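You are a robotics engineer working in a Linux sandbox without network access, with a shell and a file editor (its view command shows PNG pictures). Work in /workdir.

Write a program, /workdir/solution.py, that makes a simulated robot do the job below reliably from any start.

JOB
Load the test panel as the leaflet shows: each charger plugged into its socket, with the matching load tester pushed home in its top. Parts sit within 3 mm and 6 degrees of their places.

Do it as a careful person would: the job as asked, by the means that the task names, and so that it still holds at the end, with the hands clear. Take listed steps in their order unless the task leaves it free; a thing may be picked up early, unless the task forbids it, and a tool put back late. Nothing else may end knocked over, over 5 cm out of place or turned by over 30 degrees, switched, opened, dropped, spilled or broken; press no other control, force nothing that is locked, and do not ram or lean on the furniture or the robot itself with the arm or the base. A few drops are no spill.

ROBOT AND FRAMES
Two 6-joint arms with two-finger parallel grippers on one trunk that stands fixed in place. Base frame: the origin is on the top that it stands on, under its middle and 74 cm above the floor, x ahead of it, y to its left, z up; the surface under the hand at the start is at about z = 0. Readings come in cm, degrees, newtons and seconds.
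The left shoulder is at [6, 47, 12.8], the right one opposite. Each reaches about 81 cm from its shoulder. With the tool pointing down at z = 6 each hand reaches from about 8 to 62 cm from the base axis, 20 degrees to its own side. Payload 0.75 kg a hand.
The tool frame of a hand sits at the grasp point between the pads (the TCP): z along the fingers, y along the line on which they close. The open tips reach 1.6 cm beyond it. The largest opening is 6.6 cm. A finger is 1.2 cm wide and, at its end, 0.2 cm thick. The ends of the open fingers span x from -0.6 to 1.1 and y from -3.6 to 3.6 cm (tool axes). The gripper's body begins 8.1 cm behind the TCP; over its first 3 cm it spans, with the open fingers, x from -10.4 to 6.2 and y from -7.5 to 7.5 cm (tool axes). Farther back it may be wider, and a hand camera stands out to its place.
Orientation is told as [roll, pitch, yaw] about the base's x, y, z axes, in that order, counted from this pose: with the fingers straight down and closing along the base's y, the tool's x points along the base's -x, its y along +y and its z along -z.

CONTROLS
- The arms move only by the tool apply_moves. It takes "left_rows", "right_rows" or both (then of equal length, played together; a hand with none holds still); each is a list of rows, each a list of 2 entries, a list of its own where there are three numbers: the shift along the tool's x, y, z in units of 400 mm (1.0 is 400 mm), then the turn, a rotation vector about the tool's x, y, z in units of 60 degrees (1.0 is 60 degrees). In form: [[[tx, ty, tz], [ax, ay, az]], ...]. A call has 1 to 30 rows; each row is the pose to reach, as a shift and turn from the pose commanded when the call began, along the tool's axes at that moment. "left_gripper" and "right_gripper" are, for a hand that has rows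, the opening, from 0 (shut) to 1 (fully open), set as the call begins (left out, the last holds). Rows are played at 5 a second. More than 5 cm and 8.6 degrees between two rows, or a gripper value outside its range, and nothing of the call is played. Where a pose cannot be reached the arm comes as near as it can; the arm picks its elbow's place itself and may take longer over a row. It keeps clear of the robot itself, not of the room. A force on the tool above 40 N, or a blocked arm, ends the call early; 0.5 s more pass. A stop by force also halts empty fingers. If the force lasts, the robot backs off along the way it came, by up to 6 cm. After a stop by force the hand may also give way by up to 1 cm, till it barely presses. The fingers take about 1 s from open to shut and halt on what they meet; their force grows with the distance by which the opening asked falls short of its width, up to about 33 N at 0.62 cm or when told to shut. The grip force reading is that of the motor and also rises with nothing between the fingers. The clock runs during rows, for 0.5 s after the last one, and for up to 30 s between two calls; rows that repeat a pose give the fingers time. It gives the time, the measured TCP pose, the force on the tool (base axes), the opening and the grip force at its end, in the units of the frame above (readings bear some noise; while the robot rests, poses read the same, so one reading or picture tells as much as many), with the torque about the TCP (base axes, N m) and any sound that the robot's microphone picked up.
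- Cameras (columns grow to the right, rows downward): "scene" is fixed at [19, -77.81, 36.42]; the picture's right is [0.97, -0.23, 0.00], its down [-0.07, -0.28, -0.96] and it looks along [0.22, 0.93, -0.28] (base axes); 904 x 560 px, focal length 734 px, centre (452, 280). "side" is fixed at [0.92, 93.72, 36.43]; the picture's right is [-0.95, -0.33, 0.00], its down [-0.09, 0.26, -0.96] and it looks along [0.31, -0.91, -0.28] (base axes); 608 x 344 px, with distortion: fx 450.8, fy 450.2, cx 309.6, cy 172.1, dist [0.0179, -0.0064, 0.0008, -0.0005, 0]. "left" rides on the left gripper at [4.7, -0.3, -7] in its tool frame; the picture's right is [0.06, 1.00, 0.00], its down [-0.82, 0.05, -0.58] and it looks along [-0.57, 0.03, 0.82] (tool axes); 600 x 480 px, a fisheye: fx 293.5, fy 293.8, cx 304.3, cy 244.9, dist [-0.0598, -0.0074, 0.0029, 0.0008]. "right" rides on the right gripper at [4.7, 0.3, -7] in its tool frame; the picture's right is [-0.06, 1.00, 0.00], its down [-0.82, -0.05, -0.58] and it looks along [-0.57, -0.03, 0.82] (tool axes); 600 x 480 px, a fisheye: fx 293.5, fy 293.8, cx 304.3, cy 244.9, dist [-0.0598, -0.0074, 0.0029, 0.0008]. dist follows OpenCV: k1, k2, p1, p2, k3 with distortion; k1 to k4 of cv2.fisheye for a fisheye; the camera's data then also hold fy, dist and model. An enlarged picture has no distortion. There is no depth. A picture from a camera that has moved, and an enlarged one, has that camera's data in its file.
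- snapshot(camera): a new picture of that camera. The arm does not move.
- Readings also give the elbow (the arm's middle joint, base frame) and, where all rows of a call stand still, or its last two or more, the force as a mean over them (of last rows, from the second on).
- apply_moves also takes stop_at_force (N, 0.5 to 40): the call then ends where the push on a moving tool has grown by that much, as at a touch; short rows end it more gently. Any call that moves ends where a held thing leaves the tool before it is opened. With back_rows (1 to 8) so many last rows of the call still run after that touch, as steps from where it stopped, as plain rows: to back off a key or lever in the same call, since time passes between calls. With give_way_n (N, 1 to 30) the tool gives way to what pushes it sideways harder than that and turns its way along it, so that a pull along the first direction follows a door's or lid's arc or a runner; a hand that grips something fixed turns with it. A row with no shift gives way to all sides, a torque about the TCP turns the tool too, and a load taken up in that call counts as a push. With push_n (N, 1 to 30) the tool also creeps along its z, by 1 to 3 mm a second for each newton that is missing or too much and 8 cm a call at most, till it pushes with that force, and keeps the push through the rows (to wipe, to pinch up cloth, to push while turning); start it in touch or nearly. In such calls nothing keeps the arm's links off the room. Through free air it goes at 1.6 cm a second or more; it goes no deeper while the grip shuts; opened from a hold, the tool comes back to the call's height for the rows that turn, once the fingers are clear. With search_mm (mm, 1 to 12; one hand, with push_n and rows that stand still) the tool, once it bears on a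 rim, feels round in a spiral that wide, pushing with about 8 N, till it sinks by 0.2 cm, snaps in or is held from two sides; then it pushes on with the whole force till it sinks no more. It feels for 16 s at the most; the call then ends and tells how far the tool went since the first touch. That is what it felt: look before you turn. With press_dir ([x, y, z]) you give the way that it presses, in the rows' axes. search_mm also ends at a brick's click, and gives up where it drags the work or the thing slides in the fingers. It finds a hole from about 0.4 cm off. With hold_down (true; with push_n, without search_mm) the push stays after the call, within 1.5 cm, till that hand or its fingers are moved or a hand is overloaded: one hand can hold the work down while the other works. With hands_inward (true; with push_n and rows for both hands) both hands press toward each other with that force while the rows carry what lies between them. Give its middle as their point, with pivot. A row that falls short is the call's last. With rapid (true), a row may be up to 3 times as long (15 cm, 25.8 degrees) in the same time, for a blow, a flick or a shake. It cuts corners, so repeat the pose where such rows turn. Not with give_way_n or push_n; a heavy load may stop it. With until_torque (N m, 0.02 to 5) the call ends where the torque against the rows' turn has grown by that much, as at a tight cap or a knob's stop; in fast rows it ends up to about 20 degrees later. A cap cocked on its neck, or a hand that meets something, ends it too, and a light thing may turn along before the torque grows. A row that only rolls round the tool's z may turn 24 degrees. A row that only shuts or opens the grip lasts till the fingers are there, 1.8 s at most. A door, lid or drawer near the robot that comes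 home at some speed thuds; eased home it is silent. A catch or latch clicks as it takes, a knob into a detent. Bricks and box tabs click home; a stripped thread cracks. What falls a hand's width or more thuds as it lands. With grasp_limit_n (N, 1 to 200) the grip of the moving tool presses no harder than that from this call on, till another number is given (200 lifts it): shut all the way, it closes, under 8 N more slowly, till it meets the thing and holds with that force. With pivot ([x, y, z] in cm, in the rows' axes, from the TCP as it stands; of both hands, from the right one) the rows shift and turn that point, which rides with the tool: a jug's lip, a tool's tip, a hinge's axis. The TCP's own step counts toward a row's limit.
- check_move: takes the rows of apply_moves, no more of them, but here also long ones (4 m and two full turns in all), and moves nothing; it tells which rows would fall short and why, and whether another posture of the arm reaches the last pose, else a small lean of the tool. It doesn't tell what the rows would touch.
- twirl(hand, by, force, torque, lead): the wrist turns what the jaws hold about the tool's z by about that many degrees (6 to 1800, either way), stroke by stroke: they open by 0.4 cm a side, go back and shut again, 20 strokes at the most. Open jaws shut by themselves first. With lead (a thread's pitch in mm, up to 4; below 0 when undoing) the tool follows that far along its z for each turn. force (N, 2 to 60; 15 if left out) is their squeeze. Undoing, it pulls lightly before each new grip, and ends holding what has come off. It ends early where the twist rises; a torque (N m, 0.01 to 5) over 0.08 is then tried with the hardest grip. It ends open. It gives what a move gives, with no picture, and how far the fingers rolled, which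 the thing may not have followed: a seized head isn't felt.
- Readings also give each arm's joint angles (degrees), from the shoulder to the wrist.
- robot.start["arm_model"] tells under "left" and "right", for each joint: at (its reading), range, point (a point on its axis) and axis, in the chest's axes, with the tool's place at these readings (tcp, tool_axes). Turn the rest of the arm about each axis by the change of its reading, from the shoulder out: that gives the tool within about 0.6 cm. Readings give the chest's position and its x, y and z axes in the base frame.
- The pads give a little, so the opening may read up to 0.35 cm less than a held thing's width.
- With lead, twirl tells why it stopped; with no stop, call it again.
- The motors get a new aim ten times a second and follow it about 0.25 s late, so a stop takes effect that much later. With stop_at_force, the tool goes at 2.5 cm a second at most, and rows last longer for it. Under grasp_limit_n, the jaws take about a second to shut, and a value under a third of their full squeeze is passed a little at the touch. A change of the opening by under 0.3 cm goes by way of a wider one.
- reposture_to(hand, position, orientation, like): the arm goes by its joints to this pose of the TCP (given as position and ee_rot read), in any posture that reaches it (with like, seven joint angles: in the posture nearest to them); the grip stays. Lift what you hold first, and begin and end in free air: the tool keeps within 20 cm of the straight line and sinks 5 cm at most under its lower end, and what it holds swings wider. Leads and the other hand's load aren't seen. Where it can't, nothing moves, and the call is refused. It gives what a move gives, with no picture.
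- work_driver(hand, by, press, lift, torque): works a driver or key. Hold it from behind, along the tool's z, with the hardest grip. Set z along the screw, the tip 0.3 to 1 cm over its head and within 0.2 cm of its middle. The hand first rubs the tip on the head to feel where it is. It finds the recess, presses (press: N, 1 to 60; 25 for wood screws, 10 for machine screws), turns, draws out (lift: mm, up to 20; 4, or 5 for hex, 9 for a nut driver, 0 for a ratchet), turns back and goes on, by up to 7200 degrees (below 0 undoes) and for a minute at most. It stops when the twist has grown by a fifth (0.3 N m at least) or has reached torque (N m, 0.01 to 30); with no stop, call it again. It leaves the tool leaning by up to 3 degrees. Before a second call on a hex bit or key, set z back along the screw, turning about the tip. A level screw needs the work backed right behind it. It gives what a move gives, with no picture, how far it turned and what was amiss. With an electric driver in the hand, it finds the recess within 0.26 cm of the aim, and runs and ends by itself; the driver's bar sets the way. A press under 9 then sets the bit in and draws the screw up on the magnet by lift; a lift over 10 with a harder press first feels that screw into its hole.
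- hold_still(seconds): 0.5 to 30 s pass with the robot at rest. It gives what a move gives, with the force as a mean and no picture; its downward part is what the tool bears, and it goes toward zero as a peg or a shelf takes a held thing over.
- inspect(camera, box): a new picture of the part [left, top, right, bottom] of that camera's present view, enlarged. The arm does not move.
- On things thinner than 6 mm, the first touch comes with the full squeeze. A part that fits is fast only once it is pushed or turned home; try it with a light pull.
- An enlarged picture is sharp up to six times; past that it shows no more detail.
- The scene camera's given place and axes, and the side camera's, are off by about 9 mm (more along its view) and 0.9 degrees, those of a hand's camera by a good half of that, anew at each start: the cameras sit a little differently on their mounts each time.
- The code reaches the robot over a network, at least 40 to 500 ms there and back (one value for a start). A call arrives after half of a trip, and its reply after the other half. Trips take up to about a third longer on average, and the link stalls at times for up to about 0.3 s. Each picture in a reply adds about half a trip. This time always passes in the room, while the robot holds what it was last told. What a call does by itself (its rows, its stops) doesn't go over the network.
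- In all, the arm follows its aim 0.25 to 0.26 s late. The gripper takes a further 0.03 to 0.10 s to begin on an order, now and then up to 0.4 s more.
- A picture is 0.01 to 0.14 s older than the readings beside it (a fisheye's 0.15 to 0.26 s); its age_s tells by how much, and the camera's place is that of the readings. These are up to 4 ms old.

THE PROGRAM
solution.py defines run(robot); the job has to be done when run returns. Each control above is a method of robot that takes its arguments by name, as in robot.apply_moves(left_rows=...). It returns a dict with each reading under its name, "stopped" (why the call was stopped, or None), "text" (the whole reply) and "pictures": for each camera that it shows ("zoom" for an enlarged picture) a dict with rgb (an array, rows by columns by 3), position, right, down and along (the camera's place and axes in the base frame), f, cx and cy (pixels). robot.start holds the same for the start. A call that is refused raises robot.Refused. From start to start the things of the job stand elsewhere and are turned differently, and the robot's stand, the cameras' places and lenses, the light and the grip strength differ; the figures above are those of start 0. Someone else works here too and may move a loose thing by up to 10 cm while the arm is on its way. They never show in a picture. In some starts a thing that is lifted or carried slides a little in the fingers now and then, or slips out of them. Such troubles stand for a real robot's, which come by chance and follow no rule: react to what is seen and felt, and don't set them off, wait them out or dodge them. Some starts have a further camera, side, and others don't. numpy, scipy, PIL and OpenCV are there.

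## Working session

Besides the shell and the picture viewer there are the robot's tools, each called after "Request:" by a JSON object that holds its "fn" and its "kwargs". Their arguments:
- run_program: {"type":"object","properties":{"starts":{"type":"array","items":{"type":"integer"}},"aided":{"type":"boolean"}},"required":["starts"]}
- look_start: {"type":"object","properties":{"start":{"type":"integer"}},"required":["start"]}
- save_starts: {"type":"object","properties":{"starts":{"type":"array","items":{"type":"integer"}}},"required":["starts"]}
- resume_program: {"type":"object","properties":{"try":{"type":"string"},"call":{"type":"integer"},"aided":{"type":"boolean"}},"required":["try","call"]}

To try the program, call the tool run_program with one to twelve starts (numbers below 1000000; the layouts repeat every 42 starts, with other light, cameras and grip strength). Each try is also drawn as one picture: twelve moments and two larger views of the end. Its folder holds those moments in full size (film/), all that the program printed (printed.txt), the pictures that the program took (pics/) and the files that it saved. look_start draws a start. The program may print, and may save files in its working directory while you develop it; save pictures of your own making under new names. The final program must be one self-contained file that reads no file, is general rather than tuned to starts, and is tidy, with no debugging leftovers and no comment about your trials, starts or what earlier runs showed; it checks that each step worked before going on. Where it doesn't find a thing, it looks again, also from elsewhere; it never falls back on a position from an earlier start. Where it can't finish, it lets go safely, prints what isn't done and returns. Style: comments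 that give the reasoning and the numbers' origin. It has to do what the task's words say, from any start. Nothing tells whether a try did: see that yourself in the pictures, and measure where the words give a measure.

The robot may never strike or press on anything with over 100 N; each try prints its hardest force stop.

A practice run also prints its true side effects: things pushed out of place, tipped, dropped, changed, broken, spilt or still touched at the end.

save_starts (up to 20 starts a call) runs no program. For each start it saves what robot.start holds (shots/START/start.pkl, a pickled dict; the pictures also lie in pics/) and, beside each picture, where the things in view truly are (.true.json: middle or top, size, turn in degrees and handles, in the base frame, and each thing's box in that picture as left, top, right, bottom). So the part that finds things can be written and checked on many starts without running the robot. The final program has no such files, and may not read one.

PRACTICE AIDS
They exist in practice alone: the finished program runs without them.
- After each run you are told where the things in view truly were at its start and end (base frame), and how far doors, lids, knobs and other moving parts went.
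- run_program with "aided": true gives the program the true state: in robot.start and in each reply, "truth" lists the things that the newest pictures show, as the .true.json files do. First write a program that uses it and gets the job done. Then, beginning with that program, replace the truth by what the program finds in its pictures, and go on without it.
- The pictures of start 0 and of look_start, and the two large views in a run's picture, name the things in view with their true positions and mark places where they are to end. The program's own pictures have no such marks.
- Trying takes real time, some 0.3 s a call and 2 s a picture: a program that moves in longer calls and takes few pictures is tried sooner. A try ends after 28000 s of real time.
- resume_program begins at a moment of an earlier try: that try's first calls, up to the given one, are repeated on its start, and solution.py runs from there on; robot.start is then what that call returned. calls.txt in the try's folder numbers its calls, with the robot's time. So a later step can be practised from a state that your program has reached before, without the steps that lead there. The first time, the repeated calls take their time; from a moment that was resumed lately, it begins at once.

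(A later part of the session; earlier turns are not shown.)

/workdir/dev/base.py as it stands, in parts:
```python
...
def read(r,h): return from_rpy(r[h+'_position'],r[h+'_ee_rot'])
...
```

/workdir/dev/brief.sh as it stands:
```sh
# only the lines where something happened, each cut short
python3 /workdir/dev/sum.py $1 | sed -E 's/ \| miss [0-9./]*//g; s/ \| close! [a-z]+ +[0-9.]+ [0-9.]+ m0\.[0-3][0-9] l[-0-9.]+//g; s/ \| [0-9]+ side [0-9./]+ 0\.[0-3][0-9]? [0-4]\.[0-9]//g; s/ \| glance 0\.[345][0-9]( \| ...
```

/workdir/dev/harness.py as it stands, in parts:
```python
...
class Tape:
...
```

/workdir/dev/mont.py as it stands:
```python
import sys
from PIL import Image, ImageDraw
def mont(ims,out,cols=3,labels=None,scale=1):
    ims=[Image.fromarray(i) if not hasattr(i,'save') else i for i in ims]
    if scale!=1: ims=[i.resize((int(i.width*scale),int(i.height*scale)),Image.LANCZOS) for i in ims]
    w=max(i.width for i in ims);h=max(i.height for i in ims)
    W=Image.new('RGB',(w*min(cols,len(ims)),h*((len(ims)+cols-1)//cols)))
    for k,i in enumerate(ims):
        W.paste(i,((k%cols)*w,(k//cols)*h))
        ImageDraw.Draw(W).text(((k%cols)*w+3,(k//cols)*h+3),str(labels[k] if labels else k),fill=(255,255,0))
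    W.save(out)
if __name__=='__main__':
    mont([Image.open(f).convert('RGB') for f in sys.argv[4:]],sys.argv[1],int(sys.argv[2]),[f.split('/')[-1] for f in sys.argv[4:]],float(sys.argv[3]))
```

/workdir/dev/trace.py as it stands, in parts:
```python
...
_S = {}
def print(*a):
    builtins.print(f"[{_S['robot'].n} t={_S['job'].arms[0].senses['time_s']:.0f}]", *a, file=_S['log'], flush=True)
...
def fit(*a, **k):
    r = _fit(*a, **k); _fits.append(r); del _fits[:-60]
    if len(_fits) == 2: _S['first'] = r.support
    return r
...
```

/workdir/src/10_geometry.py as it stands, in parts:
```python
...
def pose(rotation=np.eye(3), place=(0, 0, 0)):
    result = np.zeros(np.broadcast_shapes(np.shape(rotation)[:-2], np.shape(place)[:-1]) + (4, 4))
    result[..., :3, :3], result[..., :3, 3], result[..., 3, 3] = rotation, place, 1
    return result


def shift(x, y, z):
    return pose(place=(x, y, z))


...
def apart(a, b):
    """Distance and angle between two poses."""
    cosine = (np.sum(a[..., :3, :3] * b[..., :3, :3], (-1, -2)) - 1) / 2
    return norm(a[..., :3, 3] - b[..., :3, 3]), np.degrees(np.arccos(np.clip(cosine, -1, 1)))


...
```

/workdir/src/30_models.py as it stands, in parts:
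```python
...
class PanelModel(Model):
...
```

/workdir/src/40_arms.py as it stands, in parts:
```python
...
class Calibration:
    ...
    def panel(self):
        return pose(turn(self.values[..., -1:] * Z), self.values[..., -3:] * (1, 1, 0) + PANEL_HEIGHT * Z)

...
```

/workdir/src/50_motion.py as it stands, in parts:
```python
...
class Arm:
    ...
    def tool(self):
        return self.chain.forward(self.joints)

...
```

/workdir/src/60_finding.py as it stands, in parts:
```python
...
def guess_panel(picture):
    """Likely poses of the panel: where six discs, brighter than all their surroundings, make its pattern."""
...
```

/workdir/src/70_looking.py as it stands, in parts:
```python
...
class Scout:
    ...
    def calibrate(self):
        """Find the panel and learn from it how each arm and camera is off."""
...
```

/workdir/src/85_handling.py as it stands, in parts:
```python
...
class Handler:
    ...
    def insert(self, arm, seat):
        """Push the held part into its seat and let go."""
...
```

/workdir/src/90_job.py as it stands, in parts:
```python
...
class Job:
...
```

```bash
cd /workdir; cat > dev/w3.py <<'E'
# the panel fit's support in the survey's pictures under exaggerated light
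import sys,glob,numpy as np,copy,pickle
sys.path.insert(0,'/workdir/dev')
from harness import Tape
name=sys.argv[1]
code=''.join(open(f).read() for f in sorted(glob.glob('/workdir/src/*.py')))+open('/workdir/dev/trace.py').read()
robot=Tape(None,name,out=None); del robot.old[60:]
exec(code); _S.update(log=sys.stdout,robot=robot); job=_S['job']=Job(robot); job.scout.calibrate()
import builtins
for level,cast in ((1,0),(1.3,0),(1.42,.18),(1.42,-.18),(1.55,0)):
    row=[]
    for p in job.scout.pictures:
        q=copy.copy(p); q.rgb=np.clip(p.raw*p.arm.gain*level*np.exp(np.array([-.5,0,.5])*cast),0,255).astype(np.float32)
        ex=job.bench.calibration.panel(); f=fit([q],PanelModel(),ex,pose(place=p.tool[:3,3]),[1,1,1,2,2,2],[0.8,.4,.2,.1])
        wrong=max(fit([q],PanelModel(),ex@shift(*d),pose(place=p.tool[:3,3]),[1,1,1,2,2,2],[0.8,.4,.2,.1]).support for d in ((0,8,0),(0,-8,0)))
        g=min(apart(x,ex)[0] for x in guess_panel(q))
        row.append(f'{f.support:.2f}/{wrong:.2f}/{apart(f.frame,ex)[0]:.2f}'+('' if g<1.5 else '!'))
    builtins.print(level,cast,' '.join(row))
E
python3 dev/w3.py 052_start216705 > /tmp/a.txt & python3 dev/w3.py 052_start893989; wait; cat /tmp/a.txt; for s in 057_start867683 056_start262198 055_start641683 061_start655582; do ls runs/$s/pics | grep png | head -22 | tr '\n' ' ' | sed 's/.png//g'; echo; done; python3 dev/mont.py /tmp/m.png 3 0.7 $(ls runs/057_start867683/pics/0[23]*_right.png | head -3) $(ls runs/056_start262198/pics/0[01]*_left.png | tail -3)
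```

```text
1 0 0.85/0.61/0.05 0.85/0.60/0.03 0.85/0.61/0.04 0.85/0.60/0.02 0.85/0.64/0.03 0.85/0.64/0.03 0.84/0.61/0.03 0.85/0.60/0.06 0.84/0.61/0.02 0.84/0.61/0.07 0.84/0.60/0.06
1.3 0 0.82/0.59/0.13 0.81/0.58/0.09 0.82/0.59/0.17 0.77/0.55/0.13 0.82/0.63/0.10 0.82/0.62/0.08 0.81/0.60/0.12 0.80/0.59/0.29 0.74/0.56/0.20 0.78/0.57/0.13 0.82/0.59/0.10
1.42 0.18 0.79/0.57/0.16 0.78/0.56/0.11 0.79/0.57/0.18 0.72/0.52/0.15 0.79/0.61/0.11 0.80/0.61/0.10 0.78/0.58/0.15 0.76/0.57/0.32 0.67/0.53/0.24! 0.72/0.54/0.18 0.79/0.57/0.13
1.42 -0.18 0.78/0.57/0.17 0.78/0.56/0.13 0.78/0.57/0.22 0.67/0.49/0.16! 0.79/0.61/0.13 0.80/0.60/0.11 0.78/0.57/0.19 0.75/0.57/0.37 0.60/0.49/0.25! 0.71/0.52/0.22 0.79/0.57/0.15
1.55 0 0.72/0.53/0.22! 0.69/0.51/0.18! 0.71/0.53/0.26! 0.28/0.23/0.09! 0.73/0.57/0.17 0.74/0.57/0.15 0.70/0.53/0.26! 0.64/0.51/0.49! 0.36/0.33/0.23! 0.56/0.41/0.38! 0.73/0.54/0.22
1 0 0.85/0.71/0.04 0.85/0.61/0.02 0.85/0.62/0.04 0.81/0.57/0.02 0.85/0.68/0.04 0.85/0.67/0.03 0.84/0.59/0.03 0.84/0.62/0.07 0.84/0.59/0.06 0.84/0.63/0.07 0.85/0.65/0.08
1.3 0 0.80/0.68/0.22 0.83/0.61/0.08 0.82/0.60/0.09 0.70/0.51/0.07 0.82/0.66/0.09 0.81/0.64/0.10 0.81/0.57/0.11 0.81/0.61/0.12 0.80/0.57/0.12 0.81/0.62/0.17 0.82/0.63/0.09
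1.42 0.18 0.76/0.66/0.24! 0.81/0.59/0.10 0.80/0.59/0.11 0.67/0.49/0.10 0.79/0.64/0.10 0.78/0.61/0.11 0.77/0.55/0.13 0.77/0.58/0.14 0.77/0.54/0.14 0.78/0.60/0.19 0.79/0.61/0.11
1.42 -0.18 0.75/0.65/0.28! 0.80/0.59/0.11 0.80/0.59/0.13 0.67/0.49/0.12 0.78/0.64/0.12 0.77/0.61/0.11! 0.76/0.54/0.16 0.77/0.58/0.16 0.76/0.54/0.18 0.78/0.59/0.22 0.78/0.60/0.12
1.55 0 0.58/0.54/0.22! 0.75/0.56/0.14 0.75/0.55/0.15! 0.60/0.45/0.19! 0.71/0.58/0.14! 0.68/0.53/0.13! 0.67/0.48/0.23! 0.68/0.53/0.21! 0.65/0.47/0.25! 0.70/0.55/0.27! 0.72/0.56/0.16!
000_left 000_right 000_scene 000_side 006_left 009_left 011_left 014_left 016_left 019_left 023_right 025_right 028_right 030_right 033_right 035_right 038_right 040_right 045_left 047_left 050_left 052_left 
000_left 000_right 000_scene 000_side 006_left 009_left 011_left 014_left 016_left 019_left 023_right 025_right 028_right 030_right 033_right 035_right 038_right 042_left 045_left 048_left 050_left 053_left 
000_left 000_right 000_scene 000_side 006_left 009_left 011_left 014_left 016_left 019_left 023_right 025_right 028_right 030_right 033_right 036_right 038_right 042_left 045_left 047_left 050_left 052_left 
000_left 000_right 000_scene 000_side 006_left 009_left 011_left 014_left 016_left 019_left 023_right 025_right 028_right 030_right 034_right 037_right 039_right 042_right 047_left 049_left 052_left 054_left 
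```

View /tmp/m.png

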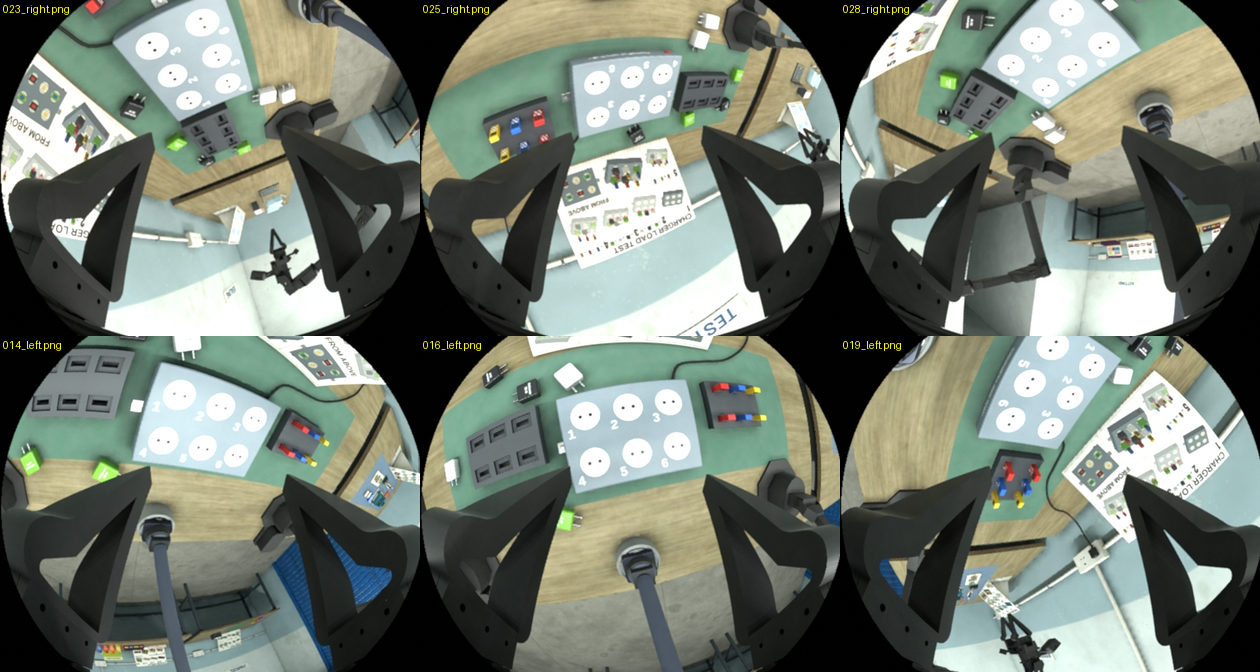

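Request:
{"fn": "run_program", "kwargs": {"starts": [873996,58483,820322,546064,624269]}}

```text
start 873996: the program ran to its end; ended at 766 s after 418 calls; force stops 0; side effects: none; picture: runs/062_start873996/film.png
truly, at the start (base frame, cm): white fast charger middle [49.2, 14.7, 1.4], turned 177.0 degrees; yellow load tester middle [40.6, -35.8, 3.8], turned -90.0 degrees; black fast charger middle [14.6, 15.0, 1.4], turned -5.0 degrees; red load tester middle [40.6, -25.2, 3.8], turned -90.0 degrees; green fast charger middle [25.4, 27.8, 1.4], turned 41.0 degrees; blue load tester middle [40.6, -30.5, 3.8], turned -90.0 degrees; green fast charger middle [30.3, 11.3, 2.7], turned 179.0 degrees; blue load tester middle [33.4, -30.5, 3.8], turned -90.0 degrees; white fast charger middle [49.2, 25.2, 1.4], turned 84.0 degrees; yellow load tester middle [33.4, -35.8, 3.8], turned -90.0 degrees; black fast charger middle [23.4, 33.1, 1.4], turned -162.0 degrees; red load tester middle [33.4, -25.2, 3.8], turned -90.0 degrees; leaflet middle [66.9, -2.1, 13.3], turned -89.0 degrees
truly, at the end (base frame, cm): white fast charger middle [37.5, 4.0, 6.6], turned 90.0 degrees; yellow load tester middle [37.6, 4.1, 12.2], turned -90.0 degrees; black fast charger middle [37.5, -4.0, 6.6], turned 90.0 degrees; red load tester middle [37.5, -4.0, 12.2], turned 89.0 degrees; green fast charger middle [28.5, 4.0, 6.6], turned 90.0 degrees; blue load tester middle [37.5, -12.0, 12.2], turned 90.0 degrees; green fast charger middle [37.5, -12.0, 6.6], turned 90.0 degrees; blue load tester middle [28.5, 3.9, 12.2], turned -90.0 degrees; white fast charger middle [28.5, -4.0, 6.6], turned 90.0 degrees; yellow load tester middle [28.5, -3.9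, 12.2], turned 90.0 degrees; black fast charger middle [28.5, -12.0, 6.6], turned 90.0 degrees; red load tester middle [28.5, -12.0, 12.2], turned 90.0 degrees
The panel is loaded.

start 58483: the program ran to its end; ended at 1047 s after 503 calls; force stops 0; side effects: none; picture: runs/062_start58483/film.png
truly, at the start (base frame, cm): white fast charger middle [17.8, 22.6, 1.4], turned 12.0 degrees; yellow load tester middle [40.6, -25.8, 3.8], turned -90.0 degrees; black fast charger middle [42.8, 48.1, 1.4], turned -70.0 degrees; red load tester middle [40.6, -15.2, 3.8], turned -90.0 degrees; green fast charger middle [49.3, 35.7, 1.4], turned 171.0 degrees; blue load tester middle [40.6, -20.5, 3.8], turned -90.0 degrees; green fast charger middle [48.0, 24.8, 1.4], turned 14.0 degrees; blue load tester middle [33.4, -20.5, 3.8], turned -90.0 degrees; white fast charger middle [19.4, 46.4, 1.4], turned 151.0 degrees; yellow load tester middle [33.4, -25.8, 3.8], turned -90.0 degrees; black fast charger middle [15.5, 32.6, 1.4], turned -127.0 degrees; red load tester middle [33.4, -15.2, 3.8], turned -90.0 degrees; leaflet middle [65.8, 15.1, 13.3], turned -85.0 degrees
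truly, at the end (base frame, cm): white fast charger middle [28.5, 6.0, 6.6], turned 90.0 degrees; yellow load tester middle [37.5, 14.0, 12.2], turned -91.0 degrees; black fast charger middle [37.5, 6.1, 6.6], turned 90.0 degrees; red load tester middle [37.5, 6.2, 12.2], turned -91.0 degrees; green fast charger middle [37.5, -2.0, 6.6], turned 90.0 degrees; blue load tester middle [37.5, -1.9, 12.2], turned -90.0 degrees; green fast charger middle [28.5, 14.0, 6.6], turned 90.0 degrees; blue load tester middle [28.5, 14.1, 12.2], turned -91.0 degrees; white fast charger middle [37.5, 14.0, 6.6], turned 90.0 degrees; yellow load tester middle [28.5, 6.0, 12.2], turned -90.0 degrees; black fast charger middle [28.5, -2.0, 6.6], turned 90.0 degrees; red load tester middle [28.5, -2.1, 12.2], turned -90.0 degrees
Setback: the black charger is no longer where it was
Setback: the black charger is not where it was
The panel is loaded.

start 820322: the program ran to its end; ended at 973 s after 491 calls; force stops 0; side effects: none; picture: runs/062_start820322/film.png
truly, at the start (base frame, cm): white fast charger middle [49.1, 3.0, 1.4], turned -79.0 degrees; yellow load tester middle [40.6, -35.8, 3.8], turned -90.0 degrees; black fast charger middle [47.7, 16.1, 1.4], turned 144.0 degrees; red load tester middle [40.6, -25.2, 3.8], turned -90.0 degrees; green fast charger middle [56.8, 27.7, 1.4], turned 11.0 degrees; blue load tester middle [40.6, -30.5, 3.8], turned -90.0 degrees; green fast charger middle [21.3, 18.6, 2.2], turned 7.0 degrees; blue load tester middle [33.4, -30.5, 3.8], turned -90.0 degrees; white fast charger middle [18.4, 35.5, 1.4], turned 125.0 degrees; yellow load tester middle [33.4, -35.8, 3.8], turned -90.0 degrees; black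 fast charger middle [37.8, 38.8, 1.4], turned -3.0 degrees; red load tester middle [33.4, -25.2, 3.8], turned -90.0 degrees; leaflet middle [66.2, -3.9, 13.3], turned -93.0 degrees
truly, at the end (base frame, cm): white fast charger middle [28.5, -4.0, 6.6], turned 90.0 degrees; yellow load tester middle [37.5, 4.1, 12.2], turned -90.0 degrees; black fast charger middle [37.5, -4.0, 6.6], turned 90.0 degrees; red load tester middle [28.5, -11.9, 12.2], turned -90.0 degrees; green fast charger middle [28.5, 4.0, 6.6], turned 90.0 degrees; blue load tester middle [28.5, 4.2, 12.2], turned 89.0 degrees; green fast charger middle [37.5, -12.0, 6.6], turned 90.0 degrees; blue load tester middle [37.5, -11.9, 12.2], turned 90.0 degrees; white fast charger middle [37.5, 4.0, 6.6], turned 90.0 degrees; yellow load tester middle [28.5, -3.9, 12.2], turned 90.0 degrees; black fast charger middle [28.5, -12.0, 6.6], turned 90.0 degrees; red load tester middle [37.5, -3.9, 12.2], turned 90.0 degrees
Setback: the green charger is not home yet
Setback: the black charger is no longer where it was
Setback: the black charger is not where it was
The panel is loaded.

start 546064: the program ran to its end; ended at 973 s after 459 calls; force stops 0; side effects: none; picture: runs/062_start546064/film.png
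truly, at the start (base frame, cm): white fast charger middle [42.3, -0.8, 1.4], turned 142.0 degrees; yellow load tester middle [35.6, -40.8, 3.8], turned -90.0 degrees; black fast charger middle [46.0, 18.4, 1.4], turned 9.0 degrees; red load tester middle [35.6, -30.2, 3.8], turned -90.0 degrees; green fast charger middle [12.7, 30.1, 1.4], turned 178.0 degrees; blue load tester middle [35.6, -35.5, 3.8], turned -90.0 degrees; green fast charger middle [10.0, 16.1, 1.4], turned -139.0 degrees; blue load tester middle [28.4, -35.5, 3.8], turned -90.0 degrees; white fast charger middle [20.3, 31.3, 1.4], turned 178.0 degrees; yellow load tester middle [28.4, -40.8, 3.8], turned -90.0 degrees; black fast charger middle [39.4, 31.5, 1.4], turned 82.0 degrees; red load tester middle [28.4, -30.2, 3.8], turned -90.0 degrees; leaflet middle [59.7, -9.4, 13.3], turned -86.0 degrees
truly, at the end (base frame, cm): white fast charger middle [32.5, -1.0, 6.6], turned 90.0 degrees; yellow load tester middle [32.5, -0.9, 12.2], turned 89.0 degrees; black fast charger middle [23.5, -17.0, 6.6], turned 90.0 degrees; red load tester middle [32.5, -8.9, 12.2], turned -90.0 degrees; green fast charger middle [32.5, -17.0, 6.6], turned 90.0 degrees; blue load tester middle [32.6, -17.0, 12.2], turned 90.0 degrees; green fast charger middle [23.5, -1.0, 6.6], turned 90.0 degrees; blue load tester middle [23.5, -1.0, 12.2], turned 90.0 degrees; white fast charger middle [23.5, -9.0, 6.6], turned 90.0 degrees; yellow load tester middle [23.6, -9.0, 12.2], turned 90.0 degrees; black fast charger middle [32.5, -9.0, 6.6], turned 90.0 degrees; red load tester middle [23.5, -16.9, 12.2], turned 90.0 degrees
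The panel is loaded.

start 624269: the program ran to its end; ended at 1200 s after 560 calls; force stops 0; side effects: none; picture: runs/062_start624269/film.png
truly, at the start (base frame, cm): white fast charger middle [57.4, 41.6, 1.4], turned -103.0 degrees; yellow load tester middle [40.6, -25.8, 3.8], turned -90.0 degrees; black fast charger middle [24.2, 46.5, 1.4], turned -28.0 degrees; red load tester middle [40.6, -15.2, 3.8], turned -90.0 degrees; green fast charger middle [52.3, 33.7, 2.2], turned -141.0 degrees; blue load tester middle [40.6, -20.5, 3.8], turned -90.0 degrees; green fast charger middle [47.7, -1.2, 1.4], turned -149.0 degrees; blue load tester middle [33.4, -20.5, 3.8], turned -90.0 degrees; white fast charger middle [23.8, 38.9, 1.4], turned 163.0 degrees; yellow load tester middle [33.4, -25.8, 3.8], turned -90.0 degrees; black fast charger middle [46.1, 15.0, 1.4], turned -88.0 degrees; red load tester middle [33.4, -15.2, 3.8], turned -90.0 degrees; leaflet middle [65.8, 11.2, 13.3], turned -95.0 degrees
truly, at the end (base frame, cm): white fast charger middle [28.5, 6.0, 6.6], turned 90.0 degrees; yellow load tester middle [37.5, 14.2, 12.2], turned -91.0 degrees; black fast charger middle [28.5, -2.0, 6.6], turned 90.0 degrees; red load tester middle [28.6, -2.0, 12.2], turned -90.0 degrees; green fast charger middle [37.5, -2.0, 6.6], turned -90.0 degrees; blue load tester middle [28.5, 14.1, 12.2], turned -91.0 degrees; green fast charger middle [28.5, 14.0, 6.6], turned 90.0 degrees; blue load tester middle [37.5, -2.0, 12.2], turned 89.0 degrees; white fast charger middle [37.5, 14.0, 6.6], turned 90.0 degrees; yellow load tester middle [28.5, 5.9, 12.2], turned 90.0 degrees; black fast charger middle [37.5, 6.0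, 6.6], turned -90.0 degrees; red load tester middle [37.5, 6.0, 12.2], turned -91.0 degrees
Setback: the green charger is not home yet
Setback: the left arm was stopped: stopped in row 8 (left hand): the held thing left the tool; the commanded pose is now the measured one
Setback: the black charger is not home yet
The panel is loaded.
```

Request:
{"fn": "run_program", "kwargs": {"starts": [900798,848005,895508,217587,858424]}}

```text
start 900798: the program ran to its end; ended at 874 s after 485 calls; force stops 0; side effects: none; picture: runs/063_start900798/film.png
truly, at the start (base frame, cm): white fast charger middle [45.0, 10.9, 1.4], turned 70.0 degrees; yellow load tester middle [35.6, -35.8, 3.8], turned -90.0 degrees; black fast charger middle [9.5, 9.7, 1.4], turned 85.0 degrees; red load tester middle [35.6, -25.2, 3.8], turned -90.0 degrees; green fast charger middle [43.8, -4.0, 1.4], turned -170.0 degrees; blue load tester middle [35.6, -30.5, 3.8], turned -90.0 degrees; green fast charger middle [26.1, 41.3, 1.4], turned -11.0 degrees; blue load tester middle [28.4, -30.5, 3.8], turned -90.0 degrees; white fast charger middle [43.8, 20.5, 1.4], turned -142.0 degrees; yellow load tester middle [28.4, -35.8, 3.8], turned -90.0 degrees; black fast charger middle [44.6, 33.2, 1.4], turned 119.0 degrees; red load tester middle [28.4, -25.2, 3.8], turned -90.0 degrees; leaflet middle [61.3, 2.9, 13.3], turned -92.0 degrees
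truly, at the end (base frame, cm): white fast charger middle [23.5, -4.0, 6.6], turned 90.0 degrees; yellow load tester middle [32.5, 4.0, 12.2], turned 90.0 degrees; black fast charger middle [23.5, -12.0, 6.6], turned 90.0 degrees; red load tester middle [32.5, -3.9, 12.2], turned -90.0 degrees; green fast charger middle [23.5, 4.0, 6.6], turned 90.0 degrees; blue load tester middle [23.5, 4.1, 12.2], turned 90.0 degrees; green fast charger middle [32.5, -12.0, 6.6], turned 90.0 degrees; blue load tester middle [32.5, -12.0, 12.2], turned -90.0 degrees; white fast charger middle [32.5, 4.0, 6.6], turned 90.0 degrees; yellow load tester middle [23.5, -3.9, 12.2], turned 90.0 degrees; black fast charger middle [32.5, -4.0, 6.6], turned 90.0 degrees; red load tester middle [23.5, -12.0, 12.2], turned 90.0 degrees
Setback: the green charger is not home yet
The panel is loaded.

start 848005: the program ran to its end; ended at 920 s after 481 calls; force stops 0; side effects: none; picture: runs/063_start848005/film.png
truly, at the start (base frame, cm): white fast charger middle [19.0, 34.7, 1.4], turned 174.0 degrees; yellow load tester middle [35.6, -30.8, 3.8], turned -90.0 degrees; black fast charger middle [42.9, 26.4, 1.4], turned 72.0 degrees; red load tester middle [35.6, -20.2, 3.8], turned -90.0 degrees; green fast charger middle [16.7, 20.6, 1.4], turned -56.0 degrees; blue load tester middle [35.6, -25.5, 3.8], turned -90.0 degrees; green fast charger middle [42.1, 9.2, 1.4], turned -62.0 degrees; blue load tester middle [28.4, -25.5, 3.8], turned -90.0 degrees; white fast charger middle [39.8, 14.8, 1.4], turned 26.0 degrees; yellow load tester middle [28.4, -30.8, 3.8], turned -90.0 degrees; black fast charger middle [41.7, 43.0, 1.4], turned 64.0 degrees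; red load tester middle [28.4, -20.2, 3.8], turned -90.0 degrees; leaflet middle [59.2, 2.6, 13.3], turned -89.0 degrees
truly, at the end (base frame, cm): white fast charger middle [23.5, 1.0, 6.6], turned 90.0 degrees; yellow load tester middle [23.5, 1.1, 12.2], turned 90.0 degrees; black fast charger middle [23.5, -7.0, 6.6], turned -90.0 degrees; red load tester middle [23.5, -7.0, 12.2], turned 90.0 degrees; green fast charger middle [32.5, -7.0, 6.6], turned 90.0 degrees; blue load tester middle [23.5, 8.9, 12.2], turned -90.0 degrees; green fast charger middle [23.5, 9.0, 6.6], turned 90.0 degrees; blue load tester middle [32.5, -7.1, 12.2], turned 90.0 degrees; white fast charger middle [32.5, 9.0, 6.6], turned 90.0 degrees; yellow load tester middle [32.5, 9.0, 12.2], turned 90.0 degrees; black fast charger middle [32.5, 1.0, 6.6], turned 90.0 degrees; red load tester middle [32.5, 1.0, 12.2], turned 90.0 degrees
Setback: the yellow tester is not home yet
The panel is loaded.

start 895508: the program ran to its end; ended at 1180 s after 597 calls; force stops 0; side effects: none; picture: runs/063_start895508/film.png
truly, at the start (base frame, cm): white fast charger middle [51.4, 35.9, 1.4], turned -73.0 degrees; yellow load tester middle [30.6, -25.8, 3.8], turned -90.0 degrees; black fast charger middle [39.3, 20.7, 1.4], turned 65.0 degrees; red load tester middle [30.6, -15.2, 3.8], turned -90.0 degrees; green fast charger middle [5.5, 27.1, 1.4], turned 14.0 degrees; blue load tester middle [30.6, -20.5, 3.8], turned -90.0 degrees; green fast charger middle [38.1, 27.1, 1.4], turned 80.0 degrees; blue load tester middle [23.4, -20.5, 3.8], turned -90.0 degrees; white fast charger middle [40.9, 35.1, 1.4], turned -99.0 degrees; yellow load tester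 middle [23.4, -25.8, 3.8], turned -90.0 degrees; black fast charger middle [14.9, 29.9, 1.4], turned -159.0 degrees; red load tester middle [23.4, -15.2, 3.8], turned -90.0 degrees; leaflet middle [56.0, 2.2, 13.3], turned -87.0 degrees
truly, at the end (base frame, cm): white fast charger middle [27.5, 14.0, 6.6], turned 90.0 degrees; yellow load tester middle [27.5, 14.2, 12.2], turned 90.0 degrees; black fast charger middle [27.5, 6.0, 6.6], turned 90.0 degrees; red load tester middle [27.5, 6.0, 12.2], turned -90.0 degrees; green fast charger middle [27.5, -2.0, 6.6], turned 90.0 degrees; blue load tester middle [27.5, -2.0, 12.2], turned 90.0 degrees; green fast charger middle [18.5, 14.1, 6.6], turned 90.0 degrees; blue load tester middle [18.5, 14.1, 12.2], turned -90.0 degrees; white fast charger middle [18.5, 6.0, 6.6], turned 90.0 degrees; yellow load tester middle [18.5, 6.0, 12.2], turned -90.0 degrees; black fast charger middle [18.5, -2.0, 6.6], turned 90.0 degrees; red load tester middle [18.5, -1.9, 12.2], turned -90.0 degrees
Setback: the left arm was stopped: stopped in row 13 (left hand): the held thing left the tool; the commanded pose is now the measured one
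Setback: the green charger is no longer where it was
Setback: the left arm was stopped: stopped in row 9 (left hand): the held thing left the tool; the commanded pose is now the measured one
Setback: no hand can get at the green charger
Setback: no hand can get at the green charger
Setback: the left arm was stopped: row 1 (row 1: the arm would meet the robot's body; short by 0.4 cm and 0.0 degrees)
The panel is loaded.

start 217587: the program ran to its end; ended at 928 s after 476 calls; force stops 0; side effects: none; picture: runs/063_start217587/film.png
truly, at the start (base frame, cm): white fast charger middle [45.6, 25.4, 1.4], turned -1.0 degrees; yellow load tester middle [35.6, -40.8, 3.8], turned -90.0 degrees; black fast charger middle [14.8, 33.9, 1.4], turned -52.0 degrees; red load tester middle [35.6, -30.2, 3.8], turned -90.0 degrees; green fast charger middle [38.0, 32.3, 1.4], turned -180.0 degrees; blue load tester middle [35.6, -35.5, 3.8], turned -90.0 degrees; green fast charger middle [32.0, 31.2, 1.4], turned 83.0 degrees; blue load tester middle [28.4, -35.5, 3.8], turned -90.0 degrees; white fast charger middle [23.1, 22.8, 1.4], turned -170.0 degrees; yellow load tester middle [28.4, -40.8, 3.8], turned -90.0 degrees; black fast charger middle [43.0, -6.5, 1.4], turned 175.0 degrees; red load tester middle [28.4, -30.2, 3.8], turned -90.0 degrees; leaflet middle [59.4, -4.5, 13.3], turned -86.0 degrees
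truly, at the end (base frame, cm): white fast charger middle [32.5, -0.9, 6.6], turned 90.0 degrees; yellow load tester middle [32.5, -0.8, 12.2], turned 89.0 degrees; black fast charger middle [32.5, -9.0, 6.6], turned 90.0 degrees; red load tester middle [32.5, -8.9, 12.2], turned -90.0 degrees; green fast charger middle [32.5, -17.0, 6.6], turned 90.0 degrees; blue load tester middle [32.5, -16.9, 12.2], turned 90.0 degrees; green fast charger middle [23.5, -1.0, 6.6], turned 90.0 degrees; blue load tester middle [23.5, -1.0, 12.2], turned 90.0 degrees; white fast charger middle [23.5, -9.0, 6.6], turned 90.0 degrees; yellow load tester middle [23.5, -9.0, 12.2], turned 90.0 degrees; black fast charger middle [23.5, -17.0, 6.6], turned 90.0 degrees; red load tester middle [23.5, -16.9, 12.2], turned -90.0 degrees
The panel is loaded.

start 858424: the program ran to its end; ended at 912 s after 495 calls; force stops 0; side effects: none; picture: runs/063_start858424/film.png
truly, at the start (base frame, cm): white fast charger middle [39.3, 30.9, 1.4], turned 9.0 degrees; yellow load tester middle [30.6, -35.8, 3.8], turned -90.0 degrees; black fast charger middle [38.6, 11.1, 1.4], turned -179.0 degrees; red load tester middle [30.6, -25.2, 3.8], turned -90.0 degrees; green fast charger middle [9.0, 21.8, 1.4], turned 108.0 degrees; blue load tester middle [30.6, -30.5, 3.8], turned -90.0 degrees; green fast charger middle [41.8, -0.1, 1.4], turned -88.0 degrees; blue load tester middle [23.4, -30.5, 3.8], turned -90.0 degrees; white fast charger middle [32.3, 39.7, 1.4], turned -179.0 degrees; yellow load tester middle [23.4, -35.8, 3.8], turned -90.0 degrees; black fast charger middle [38.7, 21.5, 1.4], turned -168.0 degrees; red load tester middle [23.4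, -25.2, 3.8], turned -90.0 degrees; leaflet middle [57.5, 0.5, 13.3], turned -90.0 degrees
truly, at the end (base frame, cm): white fast charger middle [27.5, 4.0, 6.6], turned 90.0 degrees; yellow load tester middle [27.5, 3.9, 12.2], turned 90.0 degrees; black fast charger middle [27.5, -4.0, 6.6], turned 90.0 degrees; red load tester middle [27.5, -4.1, 12.2], turned -90.0 degrees; green fast charger middle [27.5, -12.0, 6.6], turned 90.0 degrees; blue load tester middle [27.5, -12.0, 12.2], turned 90.0 degrees; green fast charger middle [18.5, 4.0, 6.6], turned -90.0 degrees; blue load tester middle [18.5, 4.0, 12.2], turned -89.0 degrees; white fast charger middle [18.5, -4.0, 6.6], turned 90.0 degrees; yellow load tester middle [18.5, -4.0, 12.2], turned 90.0 degrees; black fast charger middle [18.5, -12.0, 6.6], turned 90.0 degrees; red load tester middle [18.5, -11.9, 12.2], turned -90.0 degrees
Setback: the left arm was stopped: stopped in row 1 (left hand): the held thing left the tool; the commanded pose is now the measured one
The panel is loaded.
```

View /workdir/runs/063_start895508/film.png

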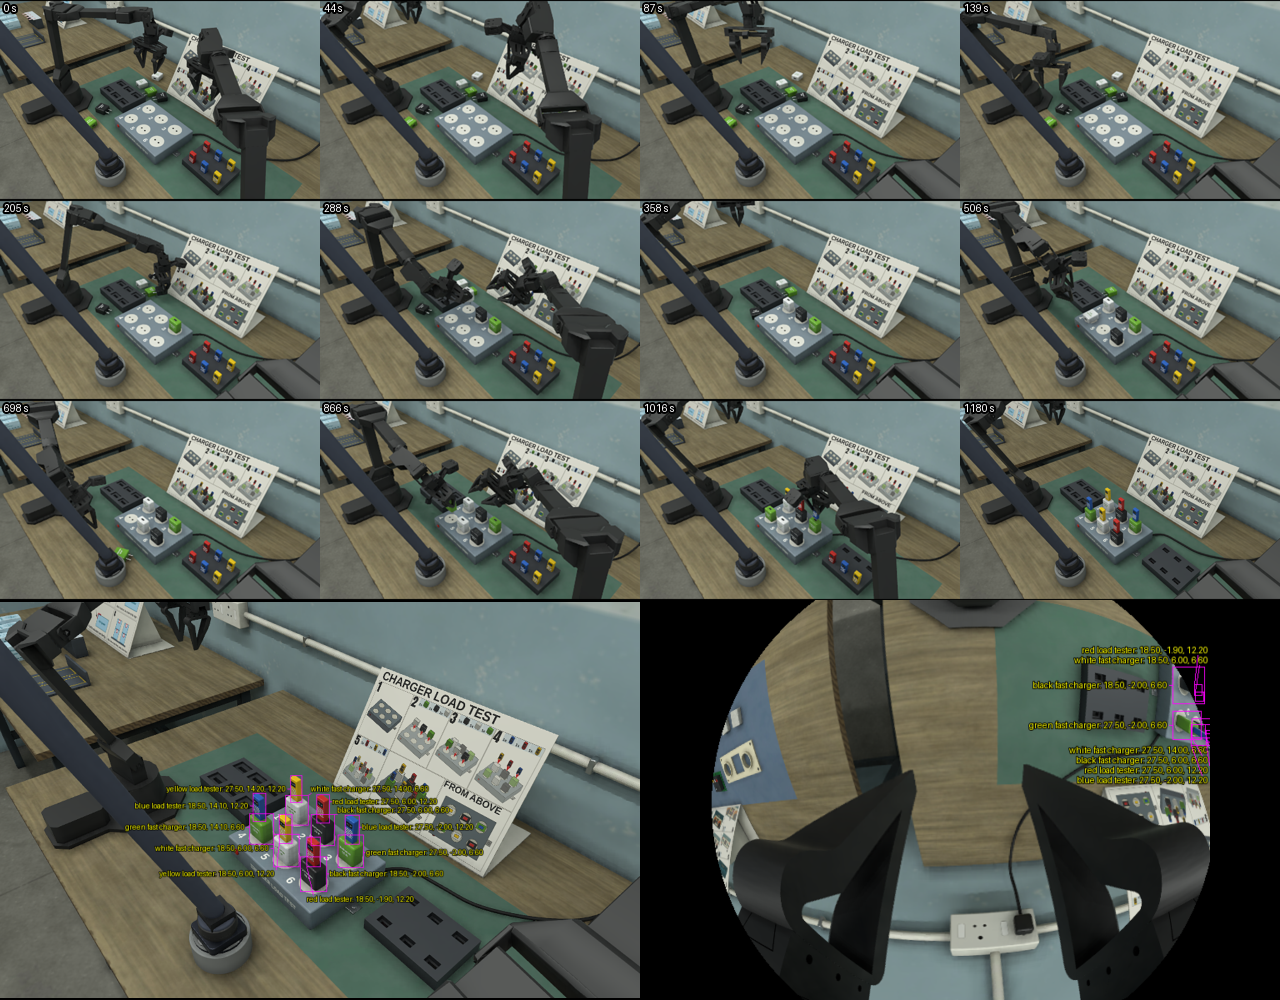

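```bash
cd /workdir; md5sum solution.py runs/06[1-3]_*/solution.py | awk '{print $1}' | uniq -c; cat runs/06[1-3]_*/printed.txt | sed -E 's/row [0-9]+/row N/' | cut -c1-130 | sort | uniq -c; echo; grep -nE "open\(|pickle|import |truth|TODO|DEBUG|trial|earlier run|start [0-9]|\.save|imwrite" solution.py; grep -n "print(" solution.py; sed -n 1,10p solution.py
```

```text
     16 1462f298a0d79e9b9603f377850d2c52
      2 Setback: no hand can get at the green charger
      3 Setback: the black charger is no longer where it was
      1 Setback: the black charger is not home yet
      3 Setback: the black charger is not where it was
      1 Setback: the green charger is no longer where it was
      3 Setback: the green charger is not home yet
      1 Setback: the left arm was stopped: row N (row 1: the arm would meet the robot's body; short by 0.4 cm and 0.0 degrees)
      4 Setback: the left arm was stopped: stopped in row N (left hand): the held thing left the tool; the commanded pose is now the measu
      1 Setback: the yellow tester is not home yet
     15 The panel is loaded.

9:import contextlib
10:import copy
11:import itertools
13:import cv2
14:import numpy as np
15:from scipy import ndimage
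16:from scipy.sparse.csgraph import dijkstra
17:from scipy.spatial import ConvexHull
18:from scipy.spatial.transform import Rotation
2273:                print(f"Setback: {trouble}")
2284:                print(f"Setback while clearing the {arm.hand} hand: {trouble}")
2286:            print(f"Not done: the {kind} at socket {', '.join(str(socket + 1) for socket in sorted(sockets))}")
2288:            print("The panel is loaded.")
"""Load the test panel as its leaflet shows: six chargers into their sockets, then six load testers into them.

1. Both hand cameras look at the panel from several postures, which calibrates the soft arms to about 1 mm.
2. Wide views give the furniture and the parts; an enlarged view of the leaflet gives the layout.
3. Each part is looked at closely, picked and pushed home till it snaps. Chargers mostly lie flat and have
   to stand, so the hand takes them at a slant; where that is awkward, it first lays them on the panel.
4. After any setback the hands are emptied and the robot looks again before it goes on.
"""
import contextlib
import copy
```

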